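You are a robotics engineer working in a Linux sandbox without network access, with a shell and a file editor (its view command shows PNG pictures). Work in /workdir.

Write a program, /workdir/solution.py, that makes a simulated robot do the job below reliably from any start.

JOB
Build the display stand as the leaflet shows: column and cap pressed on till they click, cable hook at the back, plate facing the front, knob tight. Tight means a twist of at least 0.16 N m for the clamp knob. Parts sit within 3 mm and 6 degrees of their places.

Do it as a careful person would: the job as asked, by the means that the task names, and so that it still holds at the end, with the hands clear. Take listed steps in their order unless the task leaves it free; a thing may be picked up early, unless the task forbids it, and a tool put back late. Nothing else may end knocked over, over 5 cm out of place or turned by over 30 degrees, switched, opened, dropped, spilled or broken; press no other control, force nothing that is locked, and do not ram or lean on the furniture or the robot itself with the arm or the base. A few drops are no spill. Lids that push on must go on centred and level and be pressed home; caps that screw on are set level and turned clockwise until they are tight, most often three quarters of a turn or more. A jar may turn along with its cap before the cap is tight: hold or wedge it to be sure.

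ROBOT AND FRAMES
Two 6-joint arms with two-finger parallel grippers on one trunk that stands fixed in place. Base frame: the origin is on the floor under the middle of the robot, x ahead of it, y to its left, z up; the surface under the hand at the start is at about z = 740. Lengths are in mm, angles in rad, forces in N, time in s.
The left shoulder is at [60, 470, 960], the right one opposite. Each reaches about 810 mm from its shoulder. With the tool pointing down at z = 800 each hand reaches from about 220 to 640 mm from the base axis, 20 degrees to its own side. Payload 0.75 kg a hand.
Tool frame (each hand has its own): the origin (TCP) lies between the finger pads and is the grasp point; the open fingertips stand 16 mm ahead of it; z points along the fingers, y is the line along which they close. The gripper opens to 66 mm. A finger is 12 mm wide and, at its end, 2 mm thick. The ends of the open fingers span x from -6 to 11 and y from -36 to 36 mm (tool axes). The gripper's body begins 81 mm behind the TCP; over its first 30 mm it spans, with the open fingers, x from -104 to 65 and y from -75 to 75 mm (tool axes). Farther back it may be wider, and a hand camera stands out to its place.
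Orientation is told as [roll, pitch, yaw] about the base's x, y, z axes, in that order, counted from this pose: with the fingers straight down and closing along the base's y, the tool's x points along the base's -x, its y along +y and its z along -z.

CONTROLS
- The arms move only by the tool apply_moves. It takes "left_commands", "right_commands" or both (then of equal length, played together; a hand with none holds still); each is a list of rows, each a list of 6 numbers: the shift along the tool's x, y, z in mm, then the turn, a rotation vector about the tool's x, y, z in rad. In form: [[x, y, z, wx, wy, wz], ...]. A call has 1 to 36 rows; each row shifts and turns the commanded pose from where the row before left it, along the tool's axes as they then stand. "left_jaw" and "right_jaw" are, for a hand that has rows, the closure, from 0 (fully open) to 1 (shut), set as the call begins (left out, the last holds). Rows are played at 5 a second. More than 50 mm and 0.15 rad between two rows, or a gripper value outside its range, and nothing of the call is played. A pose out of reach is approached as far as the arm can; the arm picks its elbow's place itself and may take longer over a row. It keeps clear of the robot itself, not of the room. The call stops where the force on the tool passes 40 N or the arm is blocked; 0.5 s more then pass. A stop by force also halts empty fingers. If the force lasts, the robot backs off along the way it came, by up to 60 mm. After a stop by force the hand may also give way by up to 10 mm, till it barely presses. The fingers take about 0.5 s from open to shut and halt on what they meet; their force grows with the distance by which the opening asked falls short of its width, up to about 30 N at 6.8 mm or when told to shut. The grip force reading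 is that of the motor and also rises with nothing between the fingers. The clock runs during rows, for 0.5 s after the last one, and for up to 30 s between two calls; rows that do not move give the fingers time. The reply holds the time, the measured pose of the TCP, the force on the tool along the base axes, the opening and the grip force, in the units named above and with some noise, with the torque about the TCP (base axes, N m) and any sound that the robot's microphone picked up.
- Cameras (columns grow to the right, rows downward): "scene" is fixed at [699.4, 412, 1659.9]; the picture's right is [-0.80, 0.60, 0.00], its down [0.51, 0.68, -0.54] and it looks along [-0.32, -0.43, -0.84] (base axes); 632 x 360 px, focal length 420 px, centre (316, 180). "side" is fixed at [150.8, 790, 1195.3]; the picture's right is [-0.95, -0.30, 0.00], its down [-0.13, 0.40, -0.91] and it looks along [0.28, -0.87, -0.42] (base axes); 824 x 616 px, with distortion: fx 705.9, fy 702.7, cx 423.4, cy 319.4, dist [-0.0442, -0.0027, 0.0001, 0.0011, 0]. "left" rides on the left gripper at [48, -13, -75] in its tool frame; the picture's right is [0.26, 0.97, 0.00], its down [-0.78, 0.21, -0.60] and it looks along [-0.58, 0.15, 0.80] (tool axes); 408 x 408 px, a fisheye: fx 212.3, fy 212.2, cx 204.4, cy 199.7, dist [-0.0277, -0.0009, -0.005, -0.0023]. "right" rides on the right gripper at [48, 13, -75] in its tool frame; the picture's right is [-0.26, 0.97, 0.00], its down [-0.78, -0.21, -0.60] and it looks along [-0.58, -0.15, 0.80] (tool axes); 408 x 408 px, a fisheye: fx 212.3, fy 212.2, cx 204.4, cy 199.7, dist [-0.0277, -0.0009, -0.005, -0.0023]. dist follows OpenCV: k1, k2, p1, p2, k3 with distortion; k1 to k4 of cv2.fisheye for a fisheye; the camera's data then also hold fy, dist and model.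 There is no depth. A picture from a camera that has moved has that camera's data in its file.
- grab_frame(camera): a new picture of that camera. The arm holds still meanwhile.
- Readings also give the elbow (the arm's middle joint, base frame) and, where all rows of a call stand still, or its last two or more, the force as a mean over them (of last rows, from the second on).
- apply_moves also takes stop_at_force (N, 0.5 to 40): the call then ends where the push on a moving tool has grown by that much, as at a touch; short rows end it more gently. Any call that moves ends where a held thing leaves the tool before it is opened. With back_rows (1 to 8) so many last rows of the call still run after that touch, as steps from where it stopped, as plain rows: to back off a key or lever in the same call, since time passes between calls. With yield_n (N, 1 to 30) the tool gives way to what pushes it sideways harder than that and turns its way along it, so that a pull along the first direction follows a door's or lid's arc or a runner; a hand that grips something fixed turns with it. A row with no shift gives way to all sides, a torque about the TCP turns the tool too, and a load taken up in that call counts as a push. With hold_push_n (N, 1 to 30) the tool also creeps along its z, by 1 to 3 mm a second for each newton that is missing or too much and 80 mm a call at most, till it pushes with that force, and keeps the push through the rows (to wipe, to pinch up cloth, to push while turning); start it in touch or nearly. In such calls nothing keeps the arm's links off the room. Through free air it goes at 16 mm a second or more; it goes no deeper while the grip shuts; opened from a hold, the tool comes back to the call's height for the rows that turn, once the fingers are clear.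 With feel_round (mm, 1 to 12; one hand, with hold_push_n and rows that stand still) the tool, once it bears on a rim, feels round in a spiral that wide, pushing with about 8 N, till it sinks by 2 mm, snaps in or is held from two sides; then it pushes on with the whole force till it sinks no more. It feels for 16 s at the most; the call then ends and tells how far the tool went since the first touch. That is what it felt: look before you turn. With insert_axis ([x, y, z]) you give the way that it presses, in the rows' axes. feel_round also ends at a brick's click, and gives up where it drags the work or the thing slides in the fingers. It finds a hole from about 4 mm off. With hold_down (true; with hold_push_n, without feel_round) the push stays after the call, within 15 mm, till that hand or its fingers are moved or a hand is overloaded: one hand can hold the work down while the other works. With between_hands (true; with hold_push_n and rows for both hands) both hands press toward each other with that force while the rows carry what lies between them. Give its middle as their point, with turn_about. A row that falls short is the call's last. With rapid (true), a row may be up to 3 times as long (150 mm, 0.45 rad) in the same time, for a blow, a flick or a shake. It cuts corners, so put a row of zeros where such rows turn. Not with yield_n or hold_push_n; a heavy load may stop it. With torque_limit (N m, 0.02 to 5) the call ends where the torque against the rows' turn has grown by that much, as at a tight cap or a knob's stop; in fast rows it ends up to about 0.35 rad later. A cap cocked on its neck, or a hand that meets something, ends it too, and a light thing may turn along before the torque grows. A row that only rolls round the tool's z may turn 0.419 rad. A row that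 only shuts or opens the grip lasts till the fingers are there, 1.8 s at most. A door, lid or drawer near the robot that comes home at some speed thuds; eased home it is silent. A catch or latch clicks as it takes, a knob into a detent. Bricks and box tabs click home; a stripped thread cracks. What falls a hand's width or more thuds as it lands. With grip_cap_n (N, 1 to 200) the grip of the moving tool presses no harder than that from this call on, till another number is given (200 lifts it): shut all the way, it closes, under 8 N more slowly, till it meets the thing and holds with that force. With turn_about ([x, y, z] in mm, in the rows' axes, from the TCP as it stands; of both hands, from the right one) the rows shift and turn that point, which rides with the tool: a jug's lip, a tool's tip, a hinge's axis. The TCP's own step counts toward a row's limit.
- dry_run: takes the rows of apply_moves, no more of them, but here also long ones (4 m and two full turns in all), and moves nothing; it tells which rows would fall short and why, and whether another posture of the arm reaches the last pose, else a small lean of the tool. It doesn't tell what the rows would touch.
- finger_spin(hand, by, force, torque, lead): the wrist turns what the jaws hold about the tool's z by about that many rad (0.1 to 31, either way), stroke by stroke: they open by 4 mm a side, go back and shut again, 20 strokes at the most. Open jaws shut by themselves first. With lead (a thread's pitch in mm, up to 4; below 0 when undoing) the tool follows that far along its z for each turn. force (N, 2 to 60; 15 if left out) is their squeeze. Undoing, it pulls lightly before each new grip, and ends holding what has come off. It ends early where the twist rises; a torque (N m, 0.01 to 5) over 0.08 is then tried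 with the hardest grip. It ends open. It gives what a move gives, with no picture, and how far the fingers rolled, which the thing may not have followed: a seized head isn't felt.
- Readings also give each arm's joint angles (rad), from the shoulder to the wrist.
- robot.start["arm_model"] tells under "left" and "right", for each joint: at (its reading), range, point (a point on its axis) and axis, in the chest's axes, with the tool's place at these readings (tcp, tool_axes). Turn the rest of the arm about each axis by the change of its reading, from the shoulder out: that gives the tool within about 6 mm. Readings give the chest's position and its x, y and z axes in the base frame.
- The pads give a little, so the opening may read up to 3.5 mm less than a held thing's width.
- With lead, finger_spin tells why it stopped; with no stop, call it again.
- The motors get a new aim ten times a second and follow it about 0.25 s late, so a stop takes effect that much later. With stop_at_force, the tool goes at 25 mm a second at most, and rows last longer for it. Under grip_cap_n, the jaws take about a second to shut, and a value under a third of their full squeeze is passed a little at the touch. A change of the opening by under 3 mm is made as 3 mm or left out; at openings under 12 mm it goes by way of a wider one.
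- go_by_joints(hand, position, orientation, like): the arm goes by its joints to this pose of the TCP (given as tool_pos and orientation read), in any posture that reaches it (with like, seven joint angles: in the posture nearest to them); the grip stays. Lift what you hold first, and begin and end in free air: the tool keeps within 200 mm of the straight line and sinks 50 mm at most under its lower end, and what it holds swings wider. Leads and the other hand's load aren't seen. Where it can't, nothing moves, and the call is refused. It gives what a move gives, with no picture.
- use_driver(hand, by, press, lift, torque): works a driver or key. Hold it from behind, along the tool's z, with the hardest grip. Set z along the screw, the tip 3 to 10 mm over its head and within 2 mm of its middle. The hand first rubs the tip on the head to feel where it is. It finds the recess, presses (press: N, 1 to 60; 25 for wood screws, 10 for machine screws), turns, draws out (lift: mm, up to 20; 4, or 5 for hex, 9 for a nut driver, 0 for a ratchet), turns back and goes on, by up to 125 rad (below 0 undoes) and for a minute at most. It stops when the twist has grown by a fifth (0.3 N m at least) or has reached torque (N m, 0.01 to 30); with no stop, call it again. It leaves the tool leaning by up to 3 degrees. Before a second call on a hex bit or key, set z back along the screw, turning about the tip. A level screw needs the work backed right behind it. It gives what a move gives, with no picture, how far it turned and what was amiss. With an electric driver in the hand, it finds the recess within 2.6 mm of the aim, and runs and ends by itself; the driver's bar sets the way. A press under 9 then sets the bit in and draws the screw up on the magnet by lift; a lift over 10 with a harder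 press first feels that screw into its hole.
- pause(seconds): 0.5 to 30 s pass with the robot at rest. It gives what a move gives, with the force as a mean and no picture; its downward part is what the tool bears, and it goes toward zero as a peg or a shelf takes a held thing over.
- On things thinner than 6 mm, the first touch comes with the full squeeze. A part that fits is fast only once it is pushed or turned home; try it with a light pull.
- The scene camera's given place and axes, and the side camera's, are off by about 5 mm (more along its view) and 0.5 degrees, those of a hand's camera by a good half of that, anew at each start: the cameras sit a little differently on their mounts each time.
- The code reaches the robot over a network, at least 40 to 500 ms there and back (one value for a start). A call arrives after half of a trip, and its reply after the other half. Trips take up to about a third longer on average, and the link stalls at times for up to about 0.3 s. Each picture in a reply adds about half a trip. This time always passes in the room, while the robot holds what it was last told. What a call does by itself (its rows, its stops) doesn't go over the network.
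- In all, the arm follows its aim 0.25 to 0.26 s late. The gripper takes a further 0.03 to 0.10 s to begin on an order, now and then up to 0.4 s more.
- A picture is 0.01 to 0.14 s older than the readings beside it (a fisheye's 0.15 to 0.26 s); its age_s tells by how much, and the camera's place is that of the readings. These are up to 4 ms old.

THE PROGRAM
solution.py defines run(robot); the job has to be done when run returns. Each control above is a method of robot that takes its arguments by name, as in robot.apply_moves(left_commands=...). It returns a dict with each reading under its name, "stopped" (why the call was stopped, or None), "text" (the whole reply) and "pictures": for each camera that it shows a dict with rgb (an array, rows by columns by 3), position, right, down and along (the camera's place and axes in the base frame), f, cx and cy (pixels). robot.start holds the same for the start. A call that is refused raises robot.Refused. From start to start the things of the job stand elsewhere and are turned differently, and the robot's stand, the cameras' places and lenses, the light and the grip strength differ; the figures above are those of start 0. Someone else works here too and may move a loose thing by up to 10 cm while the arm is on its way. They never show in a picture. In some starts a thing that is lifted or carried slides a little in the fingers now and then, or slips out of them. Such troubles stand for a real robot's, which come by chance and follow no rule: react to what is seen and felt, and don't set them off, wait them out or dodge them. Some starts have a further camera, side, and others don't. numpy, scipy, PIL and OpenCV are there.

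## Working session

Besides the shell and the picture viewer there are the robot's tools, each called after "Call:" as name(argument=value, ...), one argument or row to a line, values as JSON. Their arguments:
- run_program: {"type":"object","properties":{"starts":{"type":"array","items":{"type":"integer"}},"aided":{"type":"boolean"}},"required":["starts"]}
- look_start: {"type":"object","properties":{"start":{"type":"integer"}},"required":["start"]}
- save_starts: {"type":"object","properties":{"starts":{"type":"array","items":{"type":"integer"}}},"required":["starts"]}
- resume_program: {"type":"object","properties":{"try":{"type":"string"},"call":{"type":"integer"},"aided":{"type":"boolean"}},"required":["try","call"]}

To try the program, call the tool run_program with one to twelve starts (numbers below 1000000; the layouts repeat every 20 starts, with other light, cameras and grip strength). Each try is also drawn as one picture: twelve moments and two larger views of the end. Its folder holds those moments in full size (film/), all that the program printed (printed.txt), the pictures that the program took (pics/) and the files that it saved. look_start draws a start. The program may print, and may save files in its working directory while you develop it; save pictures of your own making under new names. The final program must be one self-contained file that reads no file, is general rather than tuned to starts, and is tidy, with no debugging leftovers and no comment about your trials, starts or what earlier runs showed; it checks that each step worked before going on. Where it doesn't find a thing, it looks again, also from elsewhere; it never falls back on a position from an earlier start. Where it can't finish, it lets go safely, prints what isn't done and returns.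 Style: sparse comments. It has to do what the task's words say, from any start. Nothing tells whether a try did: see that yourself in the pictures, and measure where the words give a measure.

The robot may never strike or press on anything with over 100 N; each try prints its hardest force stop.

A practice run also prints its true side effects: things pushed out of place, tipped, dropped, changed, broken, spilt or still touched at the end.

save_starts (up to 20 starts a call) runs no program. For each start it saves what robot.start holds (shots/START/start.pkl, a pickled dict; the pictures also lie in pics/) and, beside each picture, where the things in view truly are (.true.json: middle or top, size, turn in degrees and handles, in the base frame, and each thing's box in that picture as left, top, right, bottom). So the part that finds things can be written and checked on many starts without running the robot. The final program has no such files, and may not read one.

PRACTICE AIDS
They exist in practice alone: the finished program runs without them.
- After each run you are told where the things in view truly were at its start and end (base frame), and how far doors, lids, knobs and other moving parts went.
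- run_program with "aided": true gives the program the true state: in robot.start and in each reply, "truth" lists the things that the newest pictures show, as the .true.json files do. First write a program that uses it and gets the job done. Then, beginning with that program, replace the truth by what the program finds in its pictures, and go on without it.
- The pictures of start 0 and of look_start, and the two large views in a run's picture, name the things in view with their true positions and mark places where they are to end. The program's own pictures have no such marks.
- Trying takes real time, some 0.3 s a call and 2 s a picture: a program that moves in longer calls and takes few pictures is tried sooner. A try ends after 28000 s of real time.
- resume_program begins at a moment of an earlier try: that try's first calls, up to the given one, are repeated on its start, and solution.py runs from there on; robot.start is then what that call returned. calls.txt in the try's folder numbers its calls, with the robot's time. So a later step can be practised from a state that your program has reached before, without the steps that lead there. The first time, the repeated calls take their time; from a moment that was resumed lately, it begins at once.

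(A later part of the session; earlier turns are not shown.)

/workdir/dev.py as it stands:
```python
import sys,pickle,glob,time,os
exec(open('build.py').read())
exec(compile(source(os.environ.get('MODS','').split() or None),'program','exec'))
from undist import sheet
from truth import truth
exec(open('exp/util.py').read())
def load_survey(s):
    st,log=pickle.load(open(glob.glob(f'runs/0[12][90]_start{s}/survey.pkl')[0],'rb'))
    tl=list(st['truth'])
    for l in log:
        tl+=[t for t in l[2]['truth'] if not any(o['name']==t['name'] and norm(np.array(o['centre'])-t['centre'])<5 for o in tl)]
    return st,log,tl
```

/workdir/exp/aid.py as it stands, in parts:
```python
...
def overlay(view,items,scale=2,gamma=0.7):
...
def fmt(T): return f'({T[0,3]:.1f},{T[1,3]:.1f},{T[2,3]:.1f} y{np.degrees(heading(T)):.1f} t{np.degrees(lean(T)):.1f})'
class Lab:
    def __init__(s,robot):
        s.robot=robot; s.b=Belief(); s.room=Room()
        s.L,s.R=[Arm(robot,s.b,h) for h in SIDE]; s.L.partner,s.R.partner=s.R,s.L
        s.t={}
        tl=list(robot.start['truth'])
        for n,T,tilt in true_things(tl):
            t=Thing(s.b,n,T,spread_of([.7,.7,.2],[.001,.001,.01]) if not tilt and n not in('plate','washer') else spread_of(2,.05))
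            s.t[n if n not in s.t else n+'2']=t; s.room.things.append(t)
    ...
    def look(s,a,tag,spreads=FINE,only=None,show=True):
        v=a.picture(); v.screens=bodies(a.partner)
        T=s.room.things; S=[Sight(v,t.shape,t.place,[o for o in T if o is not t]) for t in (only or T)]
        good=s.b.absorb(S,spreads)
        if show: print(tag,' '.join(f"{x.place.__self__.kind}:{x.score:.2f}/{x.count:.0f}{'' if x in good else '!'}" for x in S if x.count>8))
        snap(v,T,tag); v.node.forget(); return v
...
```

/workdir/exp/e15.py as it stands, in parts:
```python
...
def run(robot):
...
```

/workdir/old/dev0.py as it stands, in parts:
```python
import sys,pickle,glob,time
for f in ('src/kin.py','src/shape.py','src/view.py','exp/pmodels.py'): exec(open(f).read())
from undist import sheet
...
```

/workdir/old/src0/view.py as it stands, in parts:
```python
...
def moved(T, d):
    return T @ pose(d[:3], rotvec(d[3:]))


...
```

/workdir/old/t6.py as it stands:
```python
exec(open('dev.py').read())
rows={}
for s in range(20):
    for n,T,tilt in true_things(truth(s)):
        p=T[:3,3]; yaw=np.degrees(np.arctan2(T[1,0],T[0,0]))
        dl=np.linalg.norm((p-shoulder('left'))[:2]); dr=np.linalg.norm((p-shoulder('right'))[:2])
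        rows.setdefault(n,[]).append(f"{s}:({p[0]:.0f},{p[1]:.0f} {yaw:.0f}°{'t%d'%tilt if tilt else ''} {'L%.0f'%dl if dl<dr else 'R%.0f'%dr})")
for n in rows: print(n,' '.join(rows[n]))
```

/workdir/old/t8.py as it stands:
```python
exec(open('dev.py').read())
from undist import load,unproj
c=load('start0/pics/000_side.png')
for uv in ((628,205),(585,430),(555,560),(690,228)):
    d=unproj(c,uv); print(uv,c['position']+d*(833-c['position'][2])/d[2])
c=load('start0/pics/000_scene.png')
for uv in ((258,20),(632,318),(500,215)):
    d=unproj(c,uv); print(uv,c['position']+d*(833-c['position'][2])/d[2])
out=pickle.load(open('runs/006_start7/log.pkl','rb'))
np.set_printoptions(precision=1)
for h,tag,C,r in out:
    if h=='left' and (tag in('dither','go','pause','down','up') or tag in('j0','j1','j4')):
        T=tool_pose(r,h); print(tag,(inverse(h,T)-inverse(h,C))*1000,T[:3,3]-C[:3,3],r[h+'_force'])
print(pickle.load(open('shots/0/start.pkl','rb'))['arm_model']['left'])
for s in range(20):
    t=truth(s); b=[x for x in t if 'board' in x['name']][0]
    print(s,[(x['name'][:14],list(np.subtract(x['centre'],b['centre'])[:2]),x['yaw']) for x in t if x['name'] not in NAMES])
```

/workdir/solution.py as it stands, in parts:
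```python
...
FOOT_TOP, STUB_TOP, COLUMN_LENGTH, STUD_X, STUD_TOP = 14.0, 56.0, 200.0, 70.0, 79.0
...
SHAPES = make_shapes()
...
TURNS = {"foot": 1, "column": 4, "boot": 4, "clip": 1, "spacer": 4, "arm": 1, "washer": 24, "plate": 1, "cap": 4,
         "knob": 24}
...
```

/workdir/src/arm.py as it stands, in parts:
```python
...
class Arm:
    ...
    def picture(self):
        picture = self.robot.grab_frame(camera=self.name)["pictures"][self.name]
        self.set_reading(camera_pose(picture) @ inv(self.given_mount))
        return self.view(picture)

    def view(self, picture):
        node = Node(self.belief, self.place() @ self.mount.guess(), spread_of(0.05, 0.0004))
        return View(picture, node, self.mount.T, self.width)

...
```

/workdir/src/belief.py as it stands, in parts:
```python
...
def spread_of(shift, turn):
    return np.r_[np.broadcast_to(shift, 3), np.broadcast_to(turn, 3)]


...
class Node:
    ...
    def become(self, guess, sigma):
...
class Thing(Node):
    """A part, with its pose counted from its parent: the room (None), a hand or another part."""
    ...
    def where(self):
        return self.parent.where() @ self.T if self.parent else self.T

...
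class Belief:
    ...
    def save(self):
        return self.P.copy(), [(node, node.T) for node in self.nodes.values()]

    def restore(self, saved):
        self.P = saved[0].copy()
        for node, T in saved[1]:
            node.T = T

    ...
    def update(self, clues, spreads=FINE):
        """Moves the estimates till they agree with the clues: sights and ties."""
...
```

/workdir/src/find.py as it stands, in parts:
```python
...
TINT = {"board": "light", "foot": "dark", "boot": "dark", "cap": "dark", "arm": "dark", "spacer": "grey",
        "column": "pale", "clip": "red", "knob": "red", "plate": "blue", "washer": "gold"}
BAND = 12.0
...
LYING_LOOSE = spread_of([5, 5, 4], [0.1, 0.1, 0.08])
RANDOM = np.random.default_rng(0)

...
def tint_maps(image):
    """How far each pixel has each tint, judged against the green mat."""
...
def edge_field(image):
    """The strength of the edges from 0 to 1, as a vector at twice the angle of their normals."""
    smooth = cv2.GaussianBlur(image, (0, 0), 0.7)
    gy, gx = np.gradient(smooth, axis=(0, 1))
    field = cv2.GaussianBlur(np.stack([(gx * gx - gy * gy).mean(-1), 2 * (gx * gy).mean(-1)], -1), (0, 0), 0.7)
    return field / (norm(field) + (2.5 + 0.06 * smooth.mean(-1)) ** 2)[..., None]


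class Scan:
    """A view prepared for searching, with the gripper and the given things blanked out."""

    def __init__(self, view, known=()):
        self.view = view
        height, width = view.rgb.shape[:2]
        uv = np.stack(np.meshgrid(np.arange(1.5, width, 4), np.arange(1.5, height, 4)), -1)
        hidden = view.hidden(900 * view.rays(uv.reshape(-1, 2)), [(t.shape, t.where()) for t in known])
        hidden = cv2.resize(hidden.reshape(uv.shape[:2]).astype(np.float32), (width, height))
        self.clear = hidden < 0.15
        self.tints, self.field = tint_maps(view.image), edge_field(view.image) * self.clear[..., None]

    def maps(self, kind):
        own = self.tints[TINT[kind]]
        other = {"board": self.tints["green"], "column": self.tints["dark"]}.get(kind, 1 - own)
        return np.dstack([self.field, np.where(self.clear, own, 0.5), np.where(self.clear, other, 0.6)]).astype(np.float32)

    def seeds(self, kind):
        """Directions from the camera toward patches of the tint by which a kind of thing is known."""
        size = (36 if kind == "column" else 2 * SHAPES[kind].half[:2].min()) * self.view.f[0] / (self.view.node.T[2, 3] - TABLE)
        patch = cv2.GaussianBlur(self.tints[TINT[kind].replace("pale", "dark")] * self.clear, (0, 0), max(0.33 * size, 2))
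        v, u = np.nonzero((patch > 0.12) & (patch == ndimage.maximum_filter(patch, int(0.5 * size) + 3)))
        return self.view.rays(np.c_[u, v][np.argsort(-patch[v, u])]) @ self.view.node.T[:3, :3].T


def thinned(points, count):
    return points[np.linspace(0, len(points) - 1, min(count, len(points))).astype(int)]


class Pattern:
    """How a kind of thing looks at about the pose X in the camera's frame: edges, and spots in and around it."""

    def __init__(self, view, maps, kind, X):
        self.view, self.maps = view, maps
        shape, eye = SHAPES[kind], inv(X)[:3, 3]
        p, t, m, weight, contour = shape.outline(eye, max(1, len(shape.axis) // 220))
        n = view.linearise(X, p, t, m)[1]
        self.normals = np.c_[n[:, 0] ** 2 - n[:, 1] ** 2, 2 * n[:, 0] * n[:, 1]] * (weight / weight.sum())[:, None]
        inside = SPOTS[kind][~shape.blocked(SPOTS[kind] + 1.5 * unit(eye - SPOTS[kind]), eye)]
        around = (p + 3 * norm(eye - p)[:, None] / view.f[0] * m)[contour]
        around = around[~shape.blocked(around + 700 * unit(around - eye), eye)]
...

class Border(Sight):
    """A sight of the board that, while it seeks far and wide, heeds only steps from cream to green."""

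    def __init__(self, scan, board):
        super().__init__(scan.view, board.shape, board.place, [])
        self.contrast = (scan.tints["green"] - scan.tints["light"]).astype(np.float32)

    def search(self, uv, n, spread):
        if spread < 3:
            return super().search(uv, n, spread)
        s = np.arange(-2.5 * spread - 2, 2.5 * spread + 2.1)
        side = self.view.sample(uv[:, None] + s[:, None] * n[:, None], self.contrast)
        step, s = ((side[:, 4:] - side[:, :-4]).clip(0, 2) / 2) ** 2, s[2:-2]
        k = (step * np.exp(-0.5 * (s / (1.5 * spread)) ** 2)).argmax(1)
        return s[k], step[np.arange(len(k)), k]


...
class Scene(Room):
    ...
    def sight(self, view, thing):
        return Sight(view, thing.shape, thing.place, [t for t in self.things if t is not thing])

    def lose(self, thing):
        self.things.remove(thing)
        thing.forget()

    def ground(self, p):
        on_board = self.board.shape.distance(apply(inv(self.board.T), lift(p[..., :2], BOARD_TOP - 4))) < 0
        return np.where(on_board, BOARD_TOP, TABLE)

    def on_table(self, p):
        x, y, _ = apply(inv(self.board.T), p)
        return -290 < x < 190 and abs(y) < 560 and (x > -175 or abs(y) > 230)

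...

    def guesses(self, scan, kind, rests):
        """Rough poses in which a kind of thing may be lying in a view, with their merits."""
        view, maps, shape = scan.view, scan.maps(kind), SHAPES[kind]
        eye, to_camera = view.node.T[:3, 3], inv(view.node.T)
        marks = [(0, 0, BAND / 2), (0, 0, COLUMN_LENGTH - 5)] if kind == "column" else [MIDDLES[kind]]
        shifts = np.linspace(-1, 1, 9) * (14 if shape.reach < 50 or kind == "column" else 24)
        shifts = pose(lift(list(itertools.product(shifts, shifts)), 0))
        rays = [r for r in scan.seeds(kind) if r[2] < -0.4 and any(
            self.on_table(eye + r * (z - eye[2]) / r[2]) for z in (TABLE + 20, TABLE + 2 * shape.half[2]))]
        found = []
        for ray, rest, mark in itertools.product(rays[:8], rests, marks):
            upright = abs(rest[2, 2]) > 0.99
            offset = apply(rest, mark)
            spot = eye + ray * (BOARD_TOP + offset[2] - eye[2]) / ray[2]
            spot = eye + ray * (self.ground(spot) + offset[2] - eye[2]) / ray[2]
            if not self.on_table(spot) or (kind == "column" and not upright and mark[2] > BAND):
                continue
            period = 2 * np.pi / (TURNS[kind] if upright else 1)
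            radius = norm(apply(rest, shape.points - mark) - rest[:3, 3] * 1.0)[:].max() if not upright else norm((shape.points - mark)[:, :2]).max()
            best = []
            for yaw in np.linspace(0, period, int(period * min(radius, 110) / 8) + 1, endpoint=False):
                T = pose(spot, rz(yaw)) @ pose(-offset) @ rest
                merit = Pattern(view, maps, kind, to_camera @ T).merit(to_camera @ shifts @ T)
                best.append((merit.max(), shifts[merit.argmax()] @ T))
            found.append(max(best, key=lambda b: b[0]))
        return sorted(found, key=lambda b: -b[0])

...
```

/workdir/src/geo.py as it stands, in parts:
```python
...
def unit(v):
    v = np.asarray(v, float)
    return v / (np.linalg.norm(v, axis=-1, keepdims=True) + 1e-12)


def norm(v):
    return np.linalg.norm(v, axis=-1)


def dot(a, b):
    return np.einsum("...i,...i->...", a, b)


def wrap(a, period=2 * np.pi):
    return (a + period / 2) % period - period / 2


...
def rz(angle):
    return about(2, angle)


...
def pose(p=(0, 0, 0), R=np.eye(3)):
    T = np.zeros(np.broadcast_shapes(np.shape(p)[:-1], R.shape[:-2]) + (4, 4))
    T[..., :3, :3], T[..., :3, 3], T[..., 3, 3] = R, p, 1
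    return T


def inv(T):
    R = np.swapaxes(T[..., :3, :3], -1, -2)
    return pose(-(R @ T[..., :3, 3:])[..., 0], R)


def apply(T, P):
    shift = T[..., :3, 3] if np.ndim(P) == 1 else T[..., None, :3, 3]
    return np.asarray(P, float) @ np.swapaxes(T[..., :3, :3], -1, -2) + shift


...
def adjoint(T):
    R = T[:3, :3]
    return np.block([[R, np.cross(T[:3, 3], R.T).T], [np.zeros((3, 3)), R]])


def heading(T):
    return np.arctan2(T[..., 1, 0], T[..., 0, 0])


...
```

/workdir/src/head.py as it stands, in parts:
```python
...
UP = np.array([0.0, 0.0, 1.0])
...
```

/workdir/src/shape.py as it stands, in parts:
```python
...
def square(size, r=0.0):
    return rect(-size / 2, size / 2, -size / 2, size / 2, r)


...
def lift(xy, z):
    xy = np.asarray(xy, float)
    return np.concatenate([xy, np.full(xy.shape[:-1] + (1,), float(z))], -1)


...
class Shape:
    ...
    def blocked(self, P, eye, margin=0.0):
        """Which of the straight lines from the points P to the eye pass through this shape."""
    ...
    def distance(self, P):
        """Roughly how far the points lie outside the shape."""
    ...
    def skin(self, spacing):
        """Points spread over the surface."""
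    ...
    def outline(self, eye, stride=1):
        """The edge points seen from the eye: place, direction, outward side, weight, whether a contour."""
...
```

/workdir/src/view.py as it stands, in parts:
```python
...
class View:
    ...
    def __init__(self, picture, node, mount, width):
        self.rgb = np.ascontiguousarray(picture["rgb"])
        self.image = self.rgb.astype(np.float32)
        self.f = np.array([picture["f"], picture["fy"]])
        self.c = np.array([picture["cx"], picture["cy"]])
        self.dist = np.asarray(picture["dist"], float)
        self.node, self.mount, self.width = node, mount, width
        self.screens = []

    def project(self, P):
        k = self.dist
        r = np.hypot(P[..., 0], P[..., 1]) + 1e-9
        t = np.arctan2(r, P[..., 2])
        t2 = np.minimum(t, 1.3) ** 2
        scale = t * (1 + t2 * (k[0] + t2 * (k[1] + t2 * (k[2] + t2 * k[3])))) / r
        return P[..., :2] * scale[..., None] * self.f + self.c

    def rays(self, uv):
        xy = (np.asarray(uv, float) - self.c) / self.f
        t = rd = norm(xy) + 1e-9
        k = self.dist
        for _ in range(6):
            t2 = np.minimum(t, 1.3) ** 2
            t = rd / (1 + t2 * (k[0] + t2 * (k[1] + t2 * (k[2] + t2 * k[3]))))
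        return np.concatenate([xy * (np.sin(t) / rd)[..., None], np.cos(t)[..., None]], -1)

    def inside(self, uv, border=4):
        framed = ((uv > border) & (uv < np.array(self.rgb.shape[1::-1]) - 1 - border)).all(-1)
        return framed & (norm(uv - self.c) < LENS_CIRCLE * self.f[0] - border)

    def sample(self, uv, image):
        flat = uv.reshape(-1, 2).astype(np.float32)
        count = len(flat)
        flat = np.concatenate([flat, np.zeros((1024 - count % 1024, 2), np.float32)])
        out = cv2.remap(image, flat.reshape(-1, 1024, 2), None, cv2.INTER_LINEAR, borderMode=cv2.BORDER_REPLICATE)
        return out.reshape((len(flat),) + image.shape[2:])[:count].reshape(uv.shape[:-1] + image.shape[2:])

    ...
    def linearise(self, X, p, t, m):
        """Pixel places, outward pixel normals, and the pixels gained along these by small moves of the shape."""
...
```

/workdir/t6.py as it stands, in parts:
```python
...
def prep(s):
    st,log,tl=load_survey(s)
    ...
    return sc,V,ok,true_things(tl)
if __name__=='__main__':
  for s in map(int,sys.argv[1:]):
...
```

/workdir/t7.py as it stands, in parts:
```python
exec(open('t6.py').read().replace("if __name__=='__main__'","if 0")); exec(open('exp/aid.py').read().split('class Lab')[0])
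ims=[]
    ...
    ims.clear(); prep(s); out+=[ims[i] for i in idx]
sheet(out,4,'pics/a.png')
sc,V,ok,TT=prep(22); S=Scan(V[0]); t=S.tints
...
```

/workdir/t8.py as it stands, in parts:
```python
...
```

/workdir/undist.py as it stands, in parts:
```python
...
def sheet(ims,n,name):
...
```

```bash
cd /workdir && python3 -c "
import cProfile,pstats,sys
sys.argv=['t8.py','31']
cProfile.run(open('t8.py').read(),'/tmp/p.out')
pstats.Stats('/tmp/p.out').sort_stats('cumtime').print_stats(32)
" | cut -c1-150 | tail -75
```

```text
== 31 4.3 126.5
  foot    0.61 merit 0.78 edges 0.84 [0.58 0.73 0.87] err 4 0
  foot    0.09 merit 0.43 edges 0.16 [0.09 0.59 0.59] err 53 0
  foot    0.04 merit 0.40 edges 0.14 [0.08 0.27 0.76] err 177 0
  arm     0.37 merit 0.70 edges 0.54 [0.5  0.69 0.79] err 7 0
  arm     0.08 merit 0.56 edges 0.19 [0.18 0.42 0.76] err 520 0
  arm     0.21 merit 0.54 edges 0.38 [0.33 0.56 0.7 ] err 537 0
  plate   0.34 merit 0.63 edges 0.75 [0.57 0.46 0.96] err 4 8
  plate   0.01 merit 0.34 edges 0.16 [0.14 0.04 0.98] err 182 8
  knob    0.58 merit 0.82 edges 0.77 [0.71 0.74 0.96] err 5 0
  knob    0.31 merit 0.59 edges 0.54 [0.46 0.57 0.84] err 451 0
  knob    0.11 merit 0.49 edges 0.28 [0.21 0.4  0.85] err 467 0
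  clip    0.38 merit 0.75 edges 0.70 [0.53 0.55 0.87] err 9 0
  clip    0.12 merit 0.42 edges 0.28 [0.22 0.45 0.91] err 22 0
  clip    0.14 merit 0.41 edges 0.33 [0.25 0.43 0.85] err 6 0
  washer  0.27 merit 0.63 edges 0.63 [0.51 0.43 0.97] err 5 0
  washer  0.12 merit 0.52 edges 0.23 [0.28 0.53 0.78] err 769 0
  washer  0.07 merit 0.45 edges 0.20 [0.15 0.36 0.73] err 720 0
  boot    0.27 merit 0.81 edges 0.41 [0.5  0.65 0.76] err 12 0
  boot    0.09 merit 0.65 edges 0.36 [0.41 0.25 0.79] err 282 0
  boot    0.27 merit 0.60 edges 0.37 [0.42 0.72 0.58] err 476 0
  cap     0.34 merit 0.82 edges 0.47 [0.44 0.73 0.64] err 62 0
  cap     0.70 merit 0.81 edges 0.89 [0.74 0.79 0.88] err 4 0
  cap     0.34 merit 0.80 edges 0.46 [0.43 0.73 0.57] err 76 0
  spacer  0.49 merit 0.77 edges 0.51 [0.59 0.96 0.45] err 545 0
  spacer  0.52 merit 0.73 edges 0.59 [0.6  0.87 0.43] err 4 0
  spacer  0.29 merit 0.72 edges 0.37 [0.46 0.78 0.5 ] err 231 0
  spacer  0.26 merit 0.68 edges 0.57 [0.61 0.46 0.85] err 4 0
  column  0.58 merit 0.66 edges 0.69 [0.52 0.85 0.62] err 5 0
  column  0.28 merit 0.64 edges 0.33 [0.29 0.84 0.86] err 487 0
  column  0.18 merit 0.62 edges 0.21 [0.22 0.84 0.63] err 226 0
Mon Dec 28 16:38:50 2026    /tmp/p.out

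         13864925 function calls (13641007 primitive calls) in 135.988 seconds

   Ordered by: cumulative time
   List reduced from 2500 to 32 due to restriction <32>

   ncalls  tottime  percall  cumtime  percall filename:lineno(function)
    406/1    0.015    0.000  135.992  135.992 {built-in method builtins.exec}
        1    0.010    0.010  126.544  126.544 program:1270(find)
      120    1.156    0.010  100.541    0.838 program:1228(guesses)
    11969    0.349    0.000   60.416    0.005 program:1139(merit)
    12329    1.088    0.000   60.233    0.005 program:1132(rate)
    11933    2.176    0.000   47.096    0.004 program:1115(__init__)
    70585   33.430    0.000   33.430    0.000 program:479(project)
       30    0.020    0.001   24.848    0.828 program:1255(try_out)
    39978    1.459    0.000   24.593    0.001 program:288(blocked)
   124489   14.254    0.000   21.669    0.000 program:341(span)
    13105    3.439    0.000   19.125    0.001 program:322(outline)
       44    0.505    0.011   13.910    0.316 program:735(update)
    44451   12.045    0.000   12.414    0.000 program:74(apply)
    14265    2.024    0.000   11.890    0.001 program:538(linearise)
       31    0.003    0.000   10.716    0.346 program:1161(scout)
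    14661    1.115    0.000   10.661    0.001 program:500(sample)
       33    0.094    0.003   10.408    0.315 program:1142(improve)
     3054    0.276    0.000   10.094    0.003 program:675(measure)
   498243    8.980    0.000    8.980    0.000 {method 'reduce' of 'numpy.ufunc' objects}
    14661    8.482    0.001    8.482    0.001 {remap}
    84068    0.611    0.000    5.870    0.000 program:30(dot)
   126863    5.558    0.000    5.558    0.000 {built-in method numpy._core._multiarray_umath.c_einsum}
        1    0.000    0.000    5.098    5.098 <string>:1(<module>)
        1    0.001    0.001    5.016    5.016 program:1(<module>)
     1172    0.082    0.000    4.395    0.004 program:529(edges)
        1    0.009    0.009    4.327    4.327 <string>:3(prep)
       12    0.001    0.000    3.967    0.331 program:1218(anchor)
    88565    1.210    0.000    3.515    0.000 program:21(unit)
```

```bash
cd /workdir && cat > t9.py <<'EOF'
exec(open('t6.py').read().replace("if __name__=='__main__'","if 0")); exec(open('exp/aid.py').read().split('class Lab')[0])
sc,V,ok,TT=prep(int(sys.argv[1]))
sheet([overlay(v,[(SHAPES[n],inv(v.node.T)@T,[]) for n,T,_ in TT if len(sys.argv)>2],1) for v in V],4,'pics/a.png')
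EOF
python3 t9.py 30
```

```text
(no output)
```

View /workdir/pics/a.png

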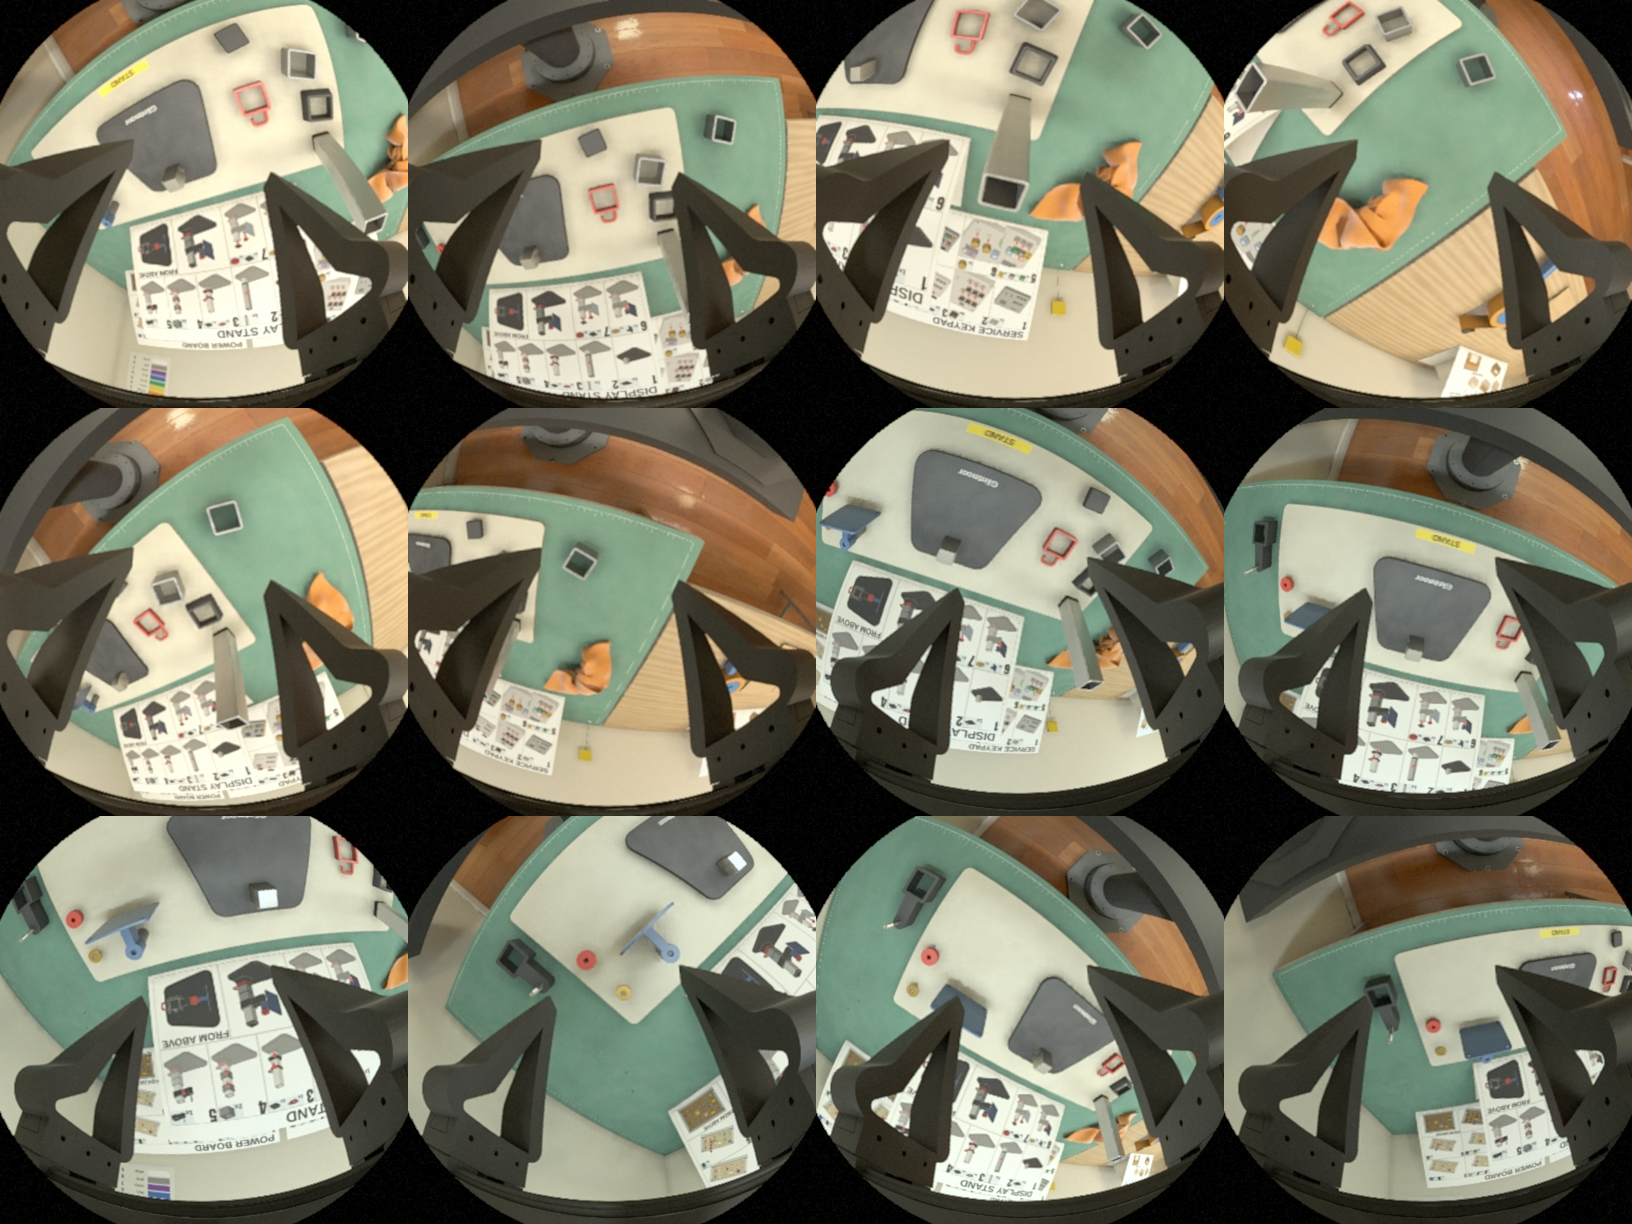

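```bash
cd /workdir && cat > t9.py <<'EOF'
exec(open('t6.py').read().replace("if __name__=='__main__'","if 0")); exec(open('exp/aid.py').read().split('class Lab')[0])
out=[]
for s in map(int,sys.argv[1:]):
    sc,V,ok,TT=prep(s)
    S=[Scan(v) for v,o in zip(V,ok) if o]
    grid=apply(sc.board.T,lift(np.stack(np.meshgrid(np.arange(-290,200,3.),np.arange(-560,560,3.),indexing='ij'),-1),0).reshape(-1,3))
    shape=(164,374)
    g=sc.ground(grid)
    def ev(name,h):
        P=grid.copy(); P[:,2]=g+h; tot=0; W=1e-3
        for x in S:
            Q=apply(inv(x.view.node.T),P); uv=x.view.project(Q)
            m=x.tints[name] if name!='edge' else norm(x.field)
            r=x.view.sample(uv,np.dstack([m*x.clear,x.clear]).astype(np.float32))*(x.view.inside(uv)*(300/norm(Q))**3)[:,None]
            tot=tot+r[:,0]; W=W+r[:,1]
        return (tot/(W+0.1)).reshape(shape)
    out+=[(255*np.dstack(c)).astype(np.uint8) for c in ([ev('red',8),ev('gold',10),ev('blue',50)],[ev('dark',12)]*3,[ev('grey',20),ev('edge',30),ev('dark',20)],[ev('dark',195),ev('edge',195),ev('edge',195)])]
sheet(out,4,'pics/a.png')
EOF
python3 t9.py 30 31 34 37 22 25
```

```text
(no output)
```

View /workdir/pics/a.png

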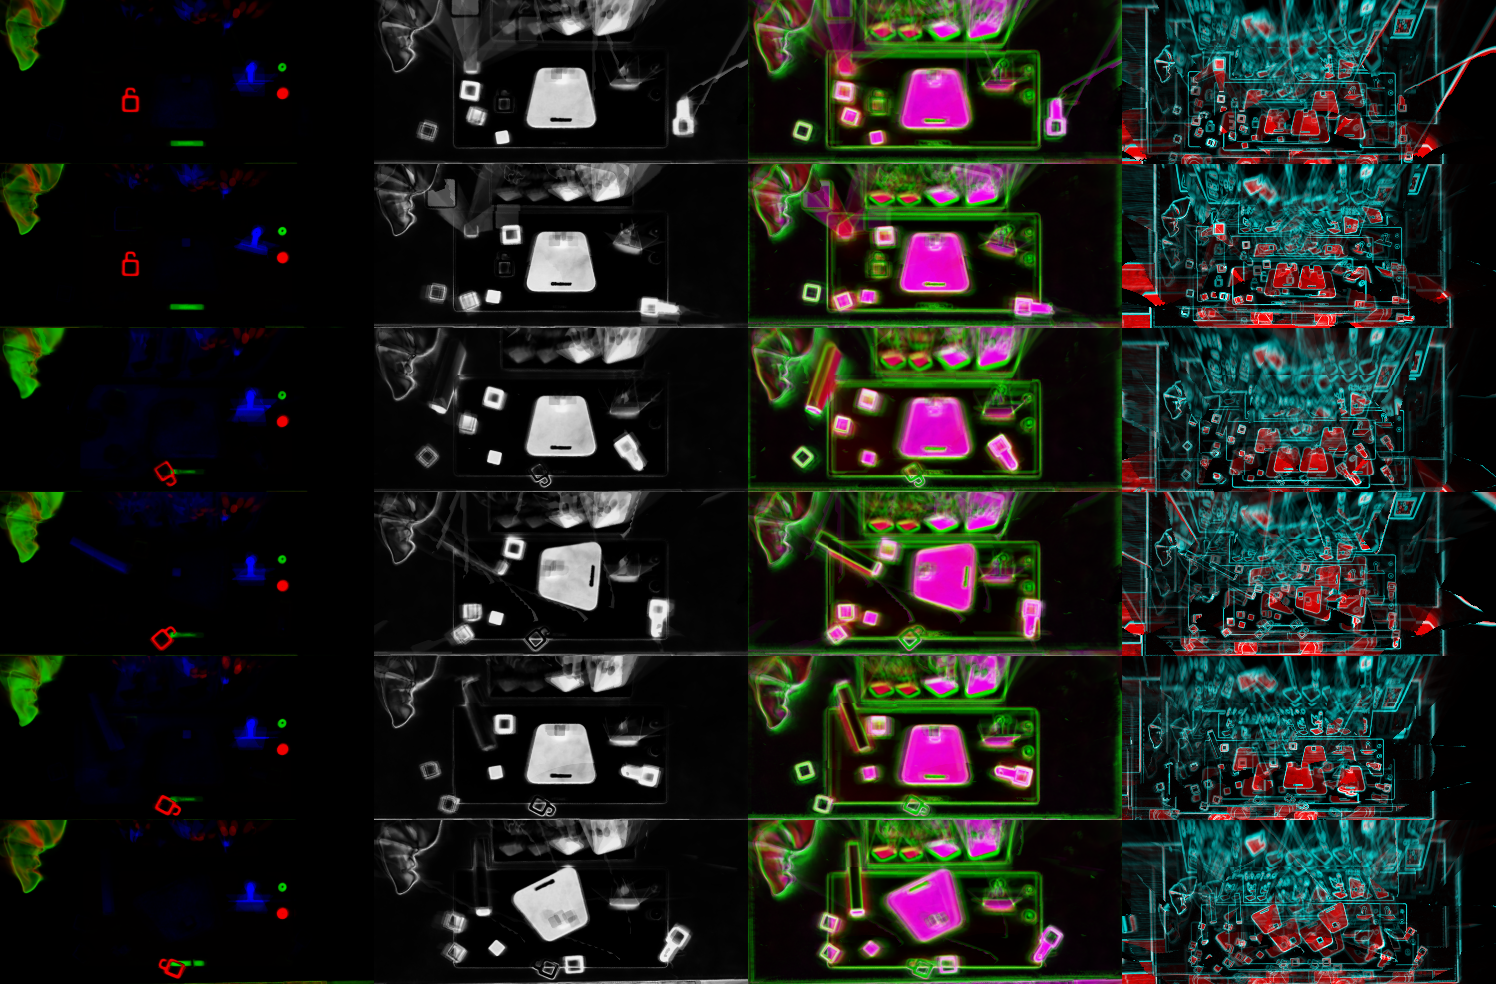

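```bash
cd /workdir && cp src/find.py old/find1.py && python3 - <<'EOF'
s=open('src/find.py').read()
a=s.index('class Scan:'); b=s.index('class Border(')
s=s[:a]+'''class Scan:
    """A view prepared for searching, with the gripper and the given things blanked out."""

    def __init__(self, view, known=()):
        self.view = view
        height, width = view.rgb.shape[:2]
        uv = np.stack(np.meshgrid(np.arange(1.5, width, 4), np.arange(1.5, height, 4)), -1)
        hidden = view.hidden(900 * view.rays(uv.reshape(-1, 2)), [(t.shape, t.where()) for t in known])
        hidden = cv2.resize(hidden.reshape(uv.shape[:2]).astype(np.float32), (width, height))
        self.clear = (hidden < 0.15).astype(np.float32)
        self.tints, self.field = tint_maps(view.image), edge_field(view.image) * self.clear[..., None]
        self.ready = {}

    def maps(self, kind):
        if kind not in self.ready:
            own = self.tints[TINT[kind]]
            other = {"board": self.tints["green"], "column": self.tints["dark"]}.get(kind, 1 - own)
            colours = [np.where(self.clear, own, 0.5), np.where(self.clear, other, 0.6)]
            self.ready[kind] = np.dstack([self.field, *colours]).astype(np.float32)
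        return self.ready[kind]

    def at(self, points, image):
        """The image's values at points of the room, and how well these are seen."""
        P = apply(inv(self.view.node.T), points)
        uv = self.view.project(P)
        weight = self.view.sample(uv, self.clear) * self.view.inside(uv) * (300 / norm(P)) ** 2
        return self.view.sample(uv, image), weight

    def sees(self, kind, T):
        weight = self.at(apply(T, SPOTS[kind]), self.clear)[1]
        return weight.mean() * np.mean(weight > 0)


class Look:
    """How a kind of thing looks in one scan at about the pose T: its edges, and spots in and around it."""

    def __init__(self, scan, kind, T):
        self.view, self.maps = scan.view, scan.maps(kind)
        X = inv(self.view.node.T) @ T
        shape, eye = SHAPES[kind], inv(X)[:3, 3]
        p, t, m, weight, contour = shape.outline(eye, max(1, len(shape.axis) // 220))
        n = self.view.linearise(X, p, t, m)[1]
        self.normals = np.c_[n[:, 0] ** 2 - n[:, 1] ** 2, 2 * n[:, 0] * n[:, 1]] * (weight / weight.sum())[:, None]
        inside = SPOTS[kind][~shape.blocked(SPOTS[kind] + 1.5 * unit(eye - SPOTS[kind]), eye)]
        around = (p + 3 * norm(eye - p)[:, None] / self.view.f[0] * m)[contour]
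        around = around[~shape.blocked(around + 700 * unit(around - eye), eye)]
        if kind == "column":
            inside, around = inside[inside[:, 2] > BAND + 2], inside[inside[:, 2] < BAND - 1]
        if kind == "board":
            out, depth = unit(m * [1, 1, 0]), np.resize([4, 8, 14, 22], (len(p), 1))
            inside, around = p - depth * out, p + 0.8 * depth * out
        self.points = np.c_[np.r_[p, inside, around], np.ones(len(p) + len(inside) + len(around))].T.astype(np.float32)
        self.ends = len(p), len(p) + len(inside)

    def rate(self, T):
        """For each of the poses T, how well the edges, the colours inside and those around agree, from 0 to 1."""
        P = (inv(self.view.node.T) @ T)[:, :3].astype(np.float32) @ self.points
        edges, inside, around = np.split(self.view.sample(self.view.project(P.swapaxes(1, 2)), self.maps), self.ends, 1)
        colours = [part.sum(1) / max(part.shape[1], 1) for part in (inside[..., 2], around[..., 3])]
        along = edges[..., 0] * self.normals[:, 0] + edges[..., 1] * self.normals[:, 1]
        return np.stack([along.clip(0, None).sum(1), *colours], -1)


class Pattern:
    """The looks of a kind of thing in those scans that show it best."""

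    def __init__(self, scans, kind, T, most=4):
        weights = np.array([scan.sees(kind, T) + 1e-6 for scan in scans])
        chosen = np.argsort(-weights)[:most]
        self.looks, self.weights = [Look(scans[i], kind, T) for i in chosen], weights[chosen]

    def rate(self, T):
        return np.average([look.rate(T) for look in self.looks], 0, self.weights)

    def improve(self, guess, count=400, rounds=12):
        """Draws ever closer samples round a pose, given with its covariance. Returns the best pose and its merit."""
        T, spread = guess
        mean, stiffness = np.zeros(6), np.linalg.inv(spread)
        for _ in range(rounds):
            d = mean + RANDOM.normal(size=(count, 6)) @ np.linalg.cholesky(spread).T
            merit = self.rate(moved(T, d)) @ MERIT - 0.002 * dot(d @ stiffness, d)
            order = np.argsort(-merit)[:count // 14]
            mean, spread = d[order].mean(0), 0.75 * np.cov(d[order].T) + 0.25 * spread
        return moved(T, d[order[0]]), merit[order[0]]


def surface_spots(kind):
    points = SHAPES[kind].skin(4 if kind != "board" else 100)
    points = RANDOM.permutation(points[np.abs(SHAPES[kind].distance(points)) < 0.3])
    return np.r_[points[:110], points[points[:, 2] < BAND][:40 * (kind == "column")]]


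SPOTS = {kind: surface_spots(kind) for kind in SHAPES}


def scout(sight, kind, scan, tries=1):
    """Gives a sight the pose that a wide search finds as its hint."""
    guess, camera = sight.guess(), sight.view.node
    covariance = 2 * camera.belief.covariance(guess) + np.diag(spread_of(0.3, 0.003) ** 2)
    pattern = Pattern([scan], kind, camera.T @ guess.T)
    found = [pattern.improve((camera.T @ guess.T, covariance)) for _ in range(tries)]
    sight.hint = inv(camera.T) @ max(found, key=lambda f: f[1])[0]


def loose(T, point, sigma):
    """The pose T, with the covariance of shifts along the room's axes and turns about a point of the thing."""
    A = adjoint(inv(T) @ pose(apply(T, point)))
    return T, A @ np.diag(np.square(sigma)) @ A.T


'''+s[b:]
a=s.index('    def guesses(')
s=s[:a]+'''    def seeds(self, scans, kind, height, count):
        """The spots this high over the ground that show, from all sides, the tint by which a kind of part is known."""
        grid = np.stack(np.meshgrid(np.arange(-290, 191, 4.0), np.arange(-560, 561, 4.0)), -1)
        points = apply(self.board.T, lift(grid, 0))
        points[..., 2] = self.ground(points) + height
        tint = TINT[kind].replace("pale", "dark")
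        seen = [scan.at(points, scan.tints[tint] + 0.6 * (tint == "grey") * norm(scan.field)) for scan in scans]
        pooled = sum(value * weight for value, weight in seen) / (sum(weight for _, weight in seen) + 0.1)
        size = np.clip(2 * SHAPES[kind].half[:2].min(), 26, 46 if kind != "foot" else 200) / 4
        pooled = ndimage.gaussian_filter(pooled * self.on_table(points), 0.33 * size)
        peaks = (pooled > 0.1) & (pooled == ndimage.maximum_filter(pooled, int(0.6 * size) + 1))
        return points[peaks][np.argsort(-pooled[peaks])][:count]

    def guesses(self, scans, kind, rest):
        """Rough poses in which a kind of part may be lying in a given way, with their merits."""
        upright = abs(rest[2, 2]) > 0.99
        mark = MIDDLES[kind]
        if kind == "column":
            mark = UP * (COLUMN_LENGTH - 5 if rest[2, 2] > 0.99 else BAND / 2)
        offset = apply(rest, mark)
        sectors = np.arange(0, 2 * np.pi / (TURNS[kind] if upright else 1) - 0.01, np.pi / 4)
        sigma = spread_of(np.array([1, 1, 0.01]) * np.clip(SHAPES[kind].half[0] / 3, 6, 16), [0.001, 0.001, 0.3])
        found = []
        for spot in self.seeds(scans, kind, offset[2], SEEDS[TINT[kind]] if kind != "foot" else 1):
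            starts = [pose(spot, rz(yaw)) @ pose(-offset) @ rest for yaw in sectors]
            found += sorted([Pattern(scans, kind, T, 3).improve(loose(T, mark, sigma), 140, 3) for T in starts],
                            key=lambda f: -f[1])[:2 - (len(starts) < 3)]
        return found

    def polish(self, scans, kind, T):
        sigma = LYING_LOOSE * spread_of(1, min(1, 60 / SHAPES[kind].reach))
        for share in (1, 0.4):
            T, merit = Pattern(scans, kind, T).improve(loose(T, MIDDLES[kind], share * sigma), 200, 5)
        return T, merit

    def add(self, kind, T, views):
        """Adds a part near the pose T and fits it to the views. Returns it, and the share of its edges that they show."""
        thing = Thing(self.belief, kind, pose(apply(T, MIDDLES[kind])), spread_of(3, 0.08))
        thing.become(thing.guess() @ (inv(thing.T) @ T), np.zeros(6))
        sights = [self.sight(view, thing) for view in views]
        self.belief.update(sights)
        self.things.append(thing)
        return thing, sum(s.support for s in sights) / (sum(s.count for s in sights) + 15)

    def overlaps(self, kind, T):
        return any((t.shape.distance(apply(inv(t.where()) @ T, SPOTS[kind])) < -1).mean() > 0.04
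                   or norm(apply(T, MIDDLES[kind]) - apply(t.where(), MIDDLES[t.kind])) < 20 for t in self.things[1:])

    def find(self, kinds, views, rests=usual_rests):
        """Looks in the views for one part of each of the listed kinds, and adds those that it finds."""
        scans = [Scan(view, self.things[1:]) for view in views]
        candidates = []
        for kind in dict.fromkeys(kinds):
            rough = sorted((g for rest in rests(kind) for g in self.guesses(scans, kind, rest)), key=lambda g: -g[1])
            candidates += [(kind, *self.polish(scans, kind, T)) for T, _ in rough[:2 + 2 * kinds.count(kind)]]
        self.cands = [(k, T, m, Pattern(scans, k, T).rate(T[None])[0]) for k, T, m in candidates]
        missing, self.log = list(kinds), []
        for kind, T, merit in sorted(candidates, key=lambda c: -c[2]):
            if kind in missing and merit > 0.5 and not self.overlaps(kind, T):
                saved = self.belief.save()
                thing, share = self.add(kind, T, views)
                self.log.append((kind, thing.T, merit, share))
                if share > 0.45:
                    missing.remove(kind)
                else:
                    self.lose(thing)
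                    self.belief.restore(saved)
        return missing
'''
s=s.replace('''        x, y, _ = apply(inv(self.board.T), p)
        return -290 < x < 190 and abs(y) < 560 and (x > -175 or abs(y) > 230)''','''        x, y, _ = np.moveaxis(apply(inv(self.board.T), p), -1, 0)
        return (-290 < x) & (x < 190) & (abs(y) < 560) & ((x > -160) | (abs(y) > 230))''')
s=s.replace('RANDOM = np.random','''SEEDS = {"dark": 6, "grey": 7, "pale": 6, "red": 3, "blue": 2, "gold": 4}
MERIT = np.array([0.5, 0.3, 0.2])
RANDOM = np.random''')
open('src/find.py','w').write(s)
s=open('src/view.py').read()
s=s.replace('''        k = self.dist
        r = np.hypot(P[..., 0], P[..., 1]) + 1e-9
        t = np.arctan2(r, P[..., 2])
        t2 = np.minimum(t, 1.3) ** 2
        scale = t * (1 + t2 * (k[0] + t2 * (k[1] + t2 * (k[2] + t2 * k[3])))) / r
        return P[..., :2] * scale[..., None] * self.f + self.c
''','''        x, y, z = np.moveaxis(P, -1, 0)
        r = np.sqrt(x * x + y * y + 1e-12)
        t = np.arctan2(r, z)
        scale = t * self.stretch(t) / r
        return np.stack([v * scale * f + c for v, f, c in zip((x, y), self.f.tolist(), self.c.tolist())], -1)

    def stretch(self, angle):
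        k, t2 = self.dist, np.minimum(angle, 1.3) ** 2
        return 1 + t2 * (k[0] + t2 * (k[1] + t2 * (k[2] + t2 * k[3])))
''').replace('''        k = self.dist
        for _ in range(6):
            t2 = np.minimum(t, 1.3) ** 2
            t = rd / (1 + t2 * (k[0] + t2 * (k[1] + t2 * (k[2] + t2 * k[3]))))
''','''        for _ in range(6):
            t = rd / self.stretch(t)
''').replace('np.asarray(picture["dist"], float)','[float(k) for k in picture["dist"]]')
open('src/view.py','w').write(s)
EOF
cat > t8.py <<'EOF'
exec(open('t6.py').read().replace("if __name__=='__main__'","if 0"))
KINDS=['arm','plate','knob','clip','washer','boot','cap','spacer','spacer','column']
def err(kind,T,TT):
    B=[U for n,U,t in TT if n=='board'][0]; T=B@inv(sc.board.T)@T
    return min(((norm(apply(T,SHAPES[kind].centre)-apply(U,SHAPES[kind].centre))),t,np.degrees(wrap(heading(T)-heading(U),2*np.pi/TURNS[kind]))) for n,U,t in TT+[(kind,pose(),0)] if n==kind)
V_=os.environ.get('V')
for s in map(int,sys.argv[1:]):
    t0=time.time(); sc,V,ok,TT=prep(s)
    V=[v for v,o in zip(V,ok) if o]
    t1=time.time()
    m=sc.find(['foot'],V); C=sc.cands; Lg=sc.log; m+=sc.find(KINDS,V); C+=sc.cands; Lg+=sc.log
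    print('==',s,round(t1-t0,1),round(time.time()-t1,1),'missing',m)
    if V_:
      for c in C:
        e=err(c[0],c[1],TT)
        print(f'  {c[0]:7s} merit {c[2]:.2f}',c[3],f'err {e[0]:.0f} {e[1]} {e[2]:.0f}')
    print('   ',' '.join(f'{k}:{m:.2f}/{sh:.2f}'+(lambda e:f'[!{e[0]:.0f},t{e[1]},{e[2]:.0f}]' if e[0]>3 or (abs(e[2])>4 and TURNS[k]<24) else '')(err(k,T,TT)) for k,T,m,sh in Lg),flush=True)
EOF
V=1 python3 t8.py 30
```

```text
== 30 3.5 29.3 missing []
  foot    merit 0.75 [0.65 0.78 0.93] err 2 0 -0
  foot    merit 0.51 [0.26 0.75 0.81] err 5 0 101
  arm     merit 0.65 [0.55 0.64 0.91] err 2 0 -0
  arm     merit 0.57 [0.45 0.63 0.77] err 640 0 -8
  arm     merit 0.51 [0.41 0.53 0.76] err 639 0 175
  arm     merit 0.57 [0.45 0.64 0.79] err 637 0 -10
  plate   merit 0.64 [0.58 0.43 0.98] err 3 3 0
  plate   merit 0.40 [0.14 0.53 0.86] err 31 3 -97
  knob    merit 0.80 [0.74 0.81 0.94] err 1 0 -4
  knob    merit 0.57 [0.45 0.57 0.86] err 455 0 2
  knob    merit 0.41 [0.25 0.4  0.82] err 450 0 6
  clip    merit 0.70 [0.6  0.7  0.97] err 3 0 -0
  clip    merit 0.57 [0.49 0.44 0.95] err 26 0 -180
  clip    merit 0.42 [0.23 0.48 0.82] err 464 0 165
  clip    merit 0.33 [0.19 0.27 0.78] err 405 0 10
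  washer  merit 0.61 [0.52 0.5  0.99] err 5 0 -5
  washer  merit 0.46 [0.27 0.58 0.76] err 776 0 -3
  washer  merit 0.38 [0.27 0.35 0.73] err 358 0 2
  washer  merit 0.30 [0.06 0.44 0.68] err 809 0 6
  boot    merit 0.79 [0.78 0.81 0.81] err 3 0 -0
  boot    merit 0.49 [0.46 0.37 0.74] err 80 0 -8
  boot    merit 0.45 [0.24 0.78 0.5 ] err 652 0 5
  boot    merit 0.41 [0.4  0.22 0.73] err 180 0 13
  cap     merit 0.87 [0.86 0.82 0.95] err 3 0 -0
  cap     merit 0.71 [0.68 0.71 0.81] err 104 0 -29
  cap     merit 0.62 [0.58 0.73 0.54] err 170 0 -17
  cap     merit 0.60 [0.57 0.72 0.51] err 162 0 -16
  spacer  merit 0.68 [0.64 0.97 0.34] err 80 0 13
  spacer  merit 0.65 [0.61 0.85 0.46] err 4 0 -1
  spacer  merit 0.66 [0.53 0.81 0.78] err 618 0 19
  spacer  merit 0.49 [0.37 0.63 0.58] err 107 0 21
  spacer  merit 0.39 [0.22 0.72 0.34] err 121 0 15
  spacer  merit 0.39 [0.12 0.7  0.59] err 466 0 18
  column  merit 0.67 [0.56 0.85 0.71] err 0 0 -1
  column  merit 0.59 [0.28 0.88 0.9 ] err 310 0 42
  column  merit 0.52 [0.14 0.96 0.82] err 118 0 -36
  column  merit 0.56 [0.29 0.69 0.95] err 85 0 17
    foot:0.75/0.80 cap:0.87/0.82 knob:0.80/0.77 boot:0.79/0.61 clip:0.70/0.63 column:0.67/0.67 spacer:0.66/0.52[!617,t0,19] spacer:0.65/0.62 arm:0.65/0.74 plate:0.64/0.68 washer:0.61/0.56[!4,t0,-6]
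```

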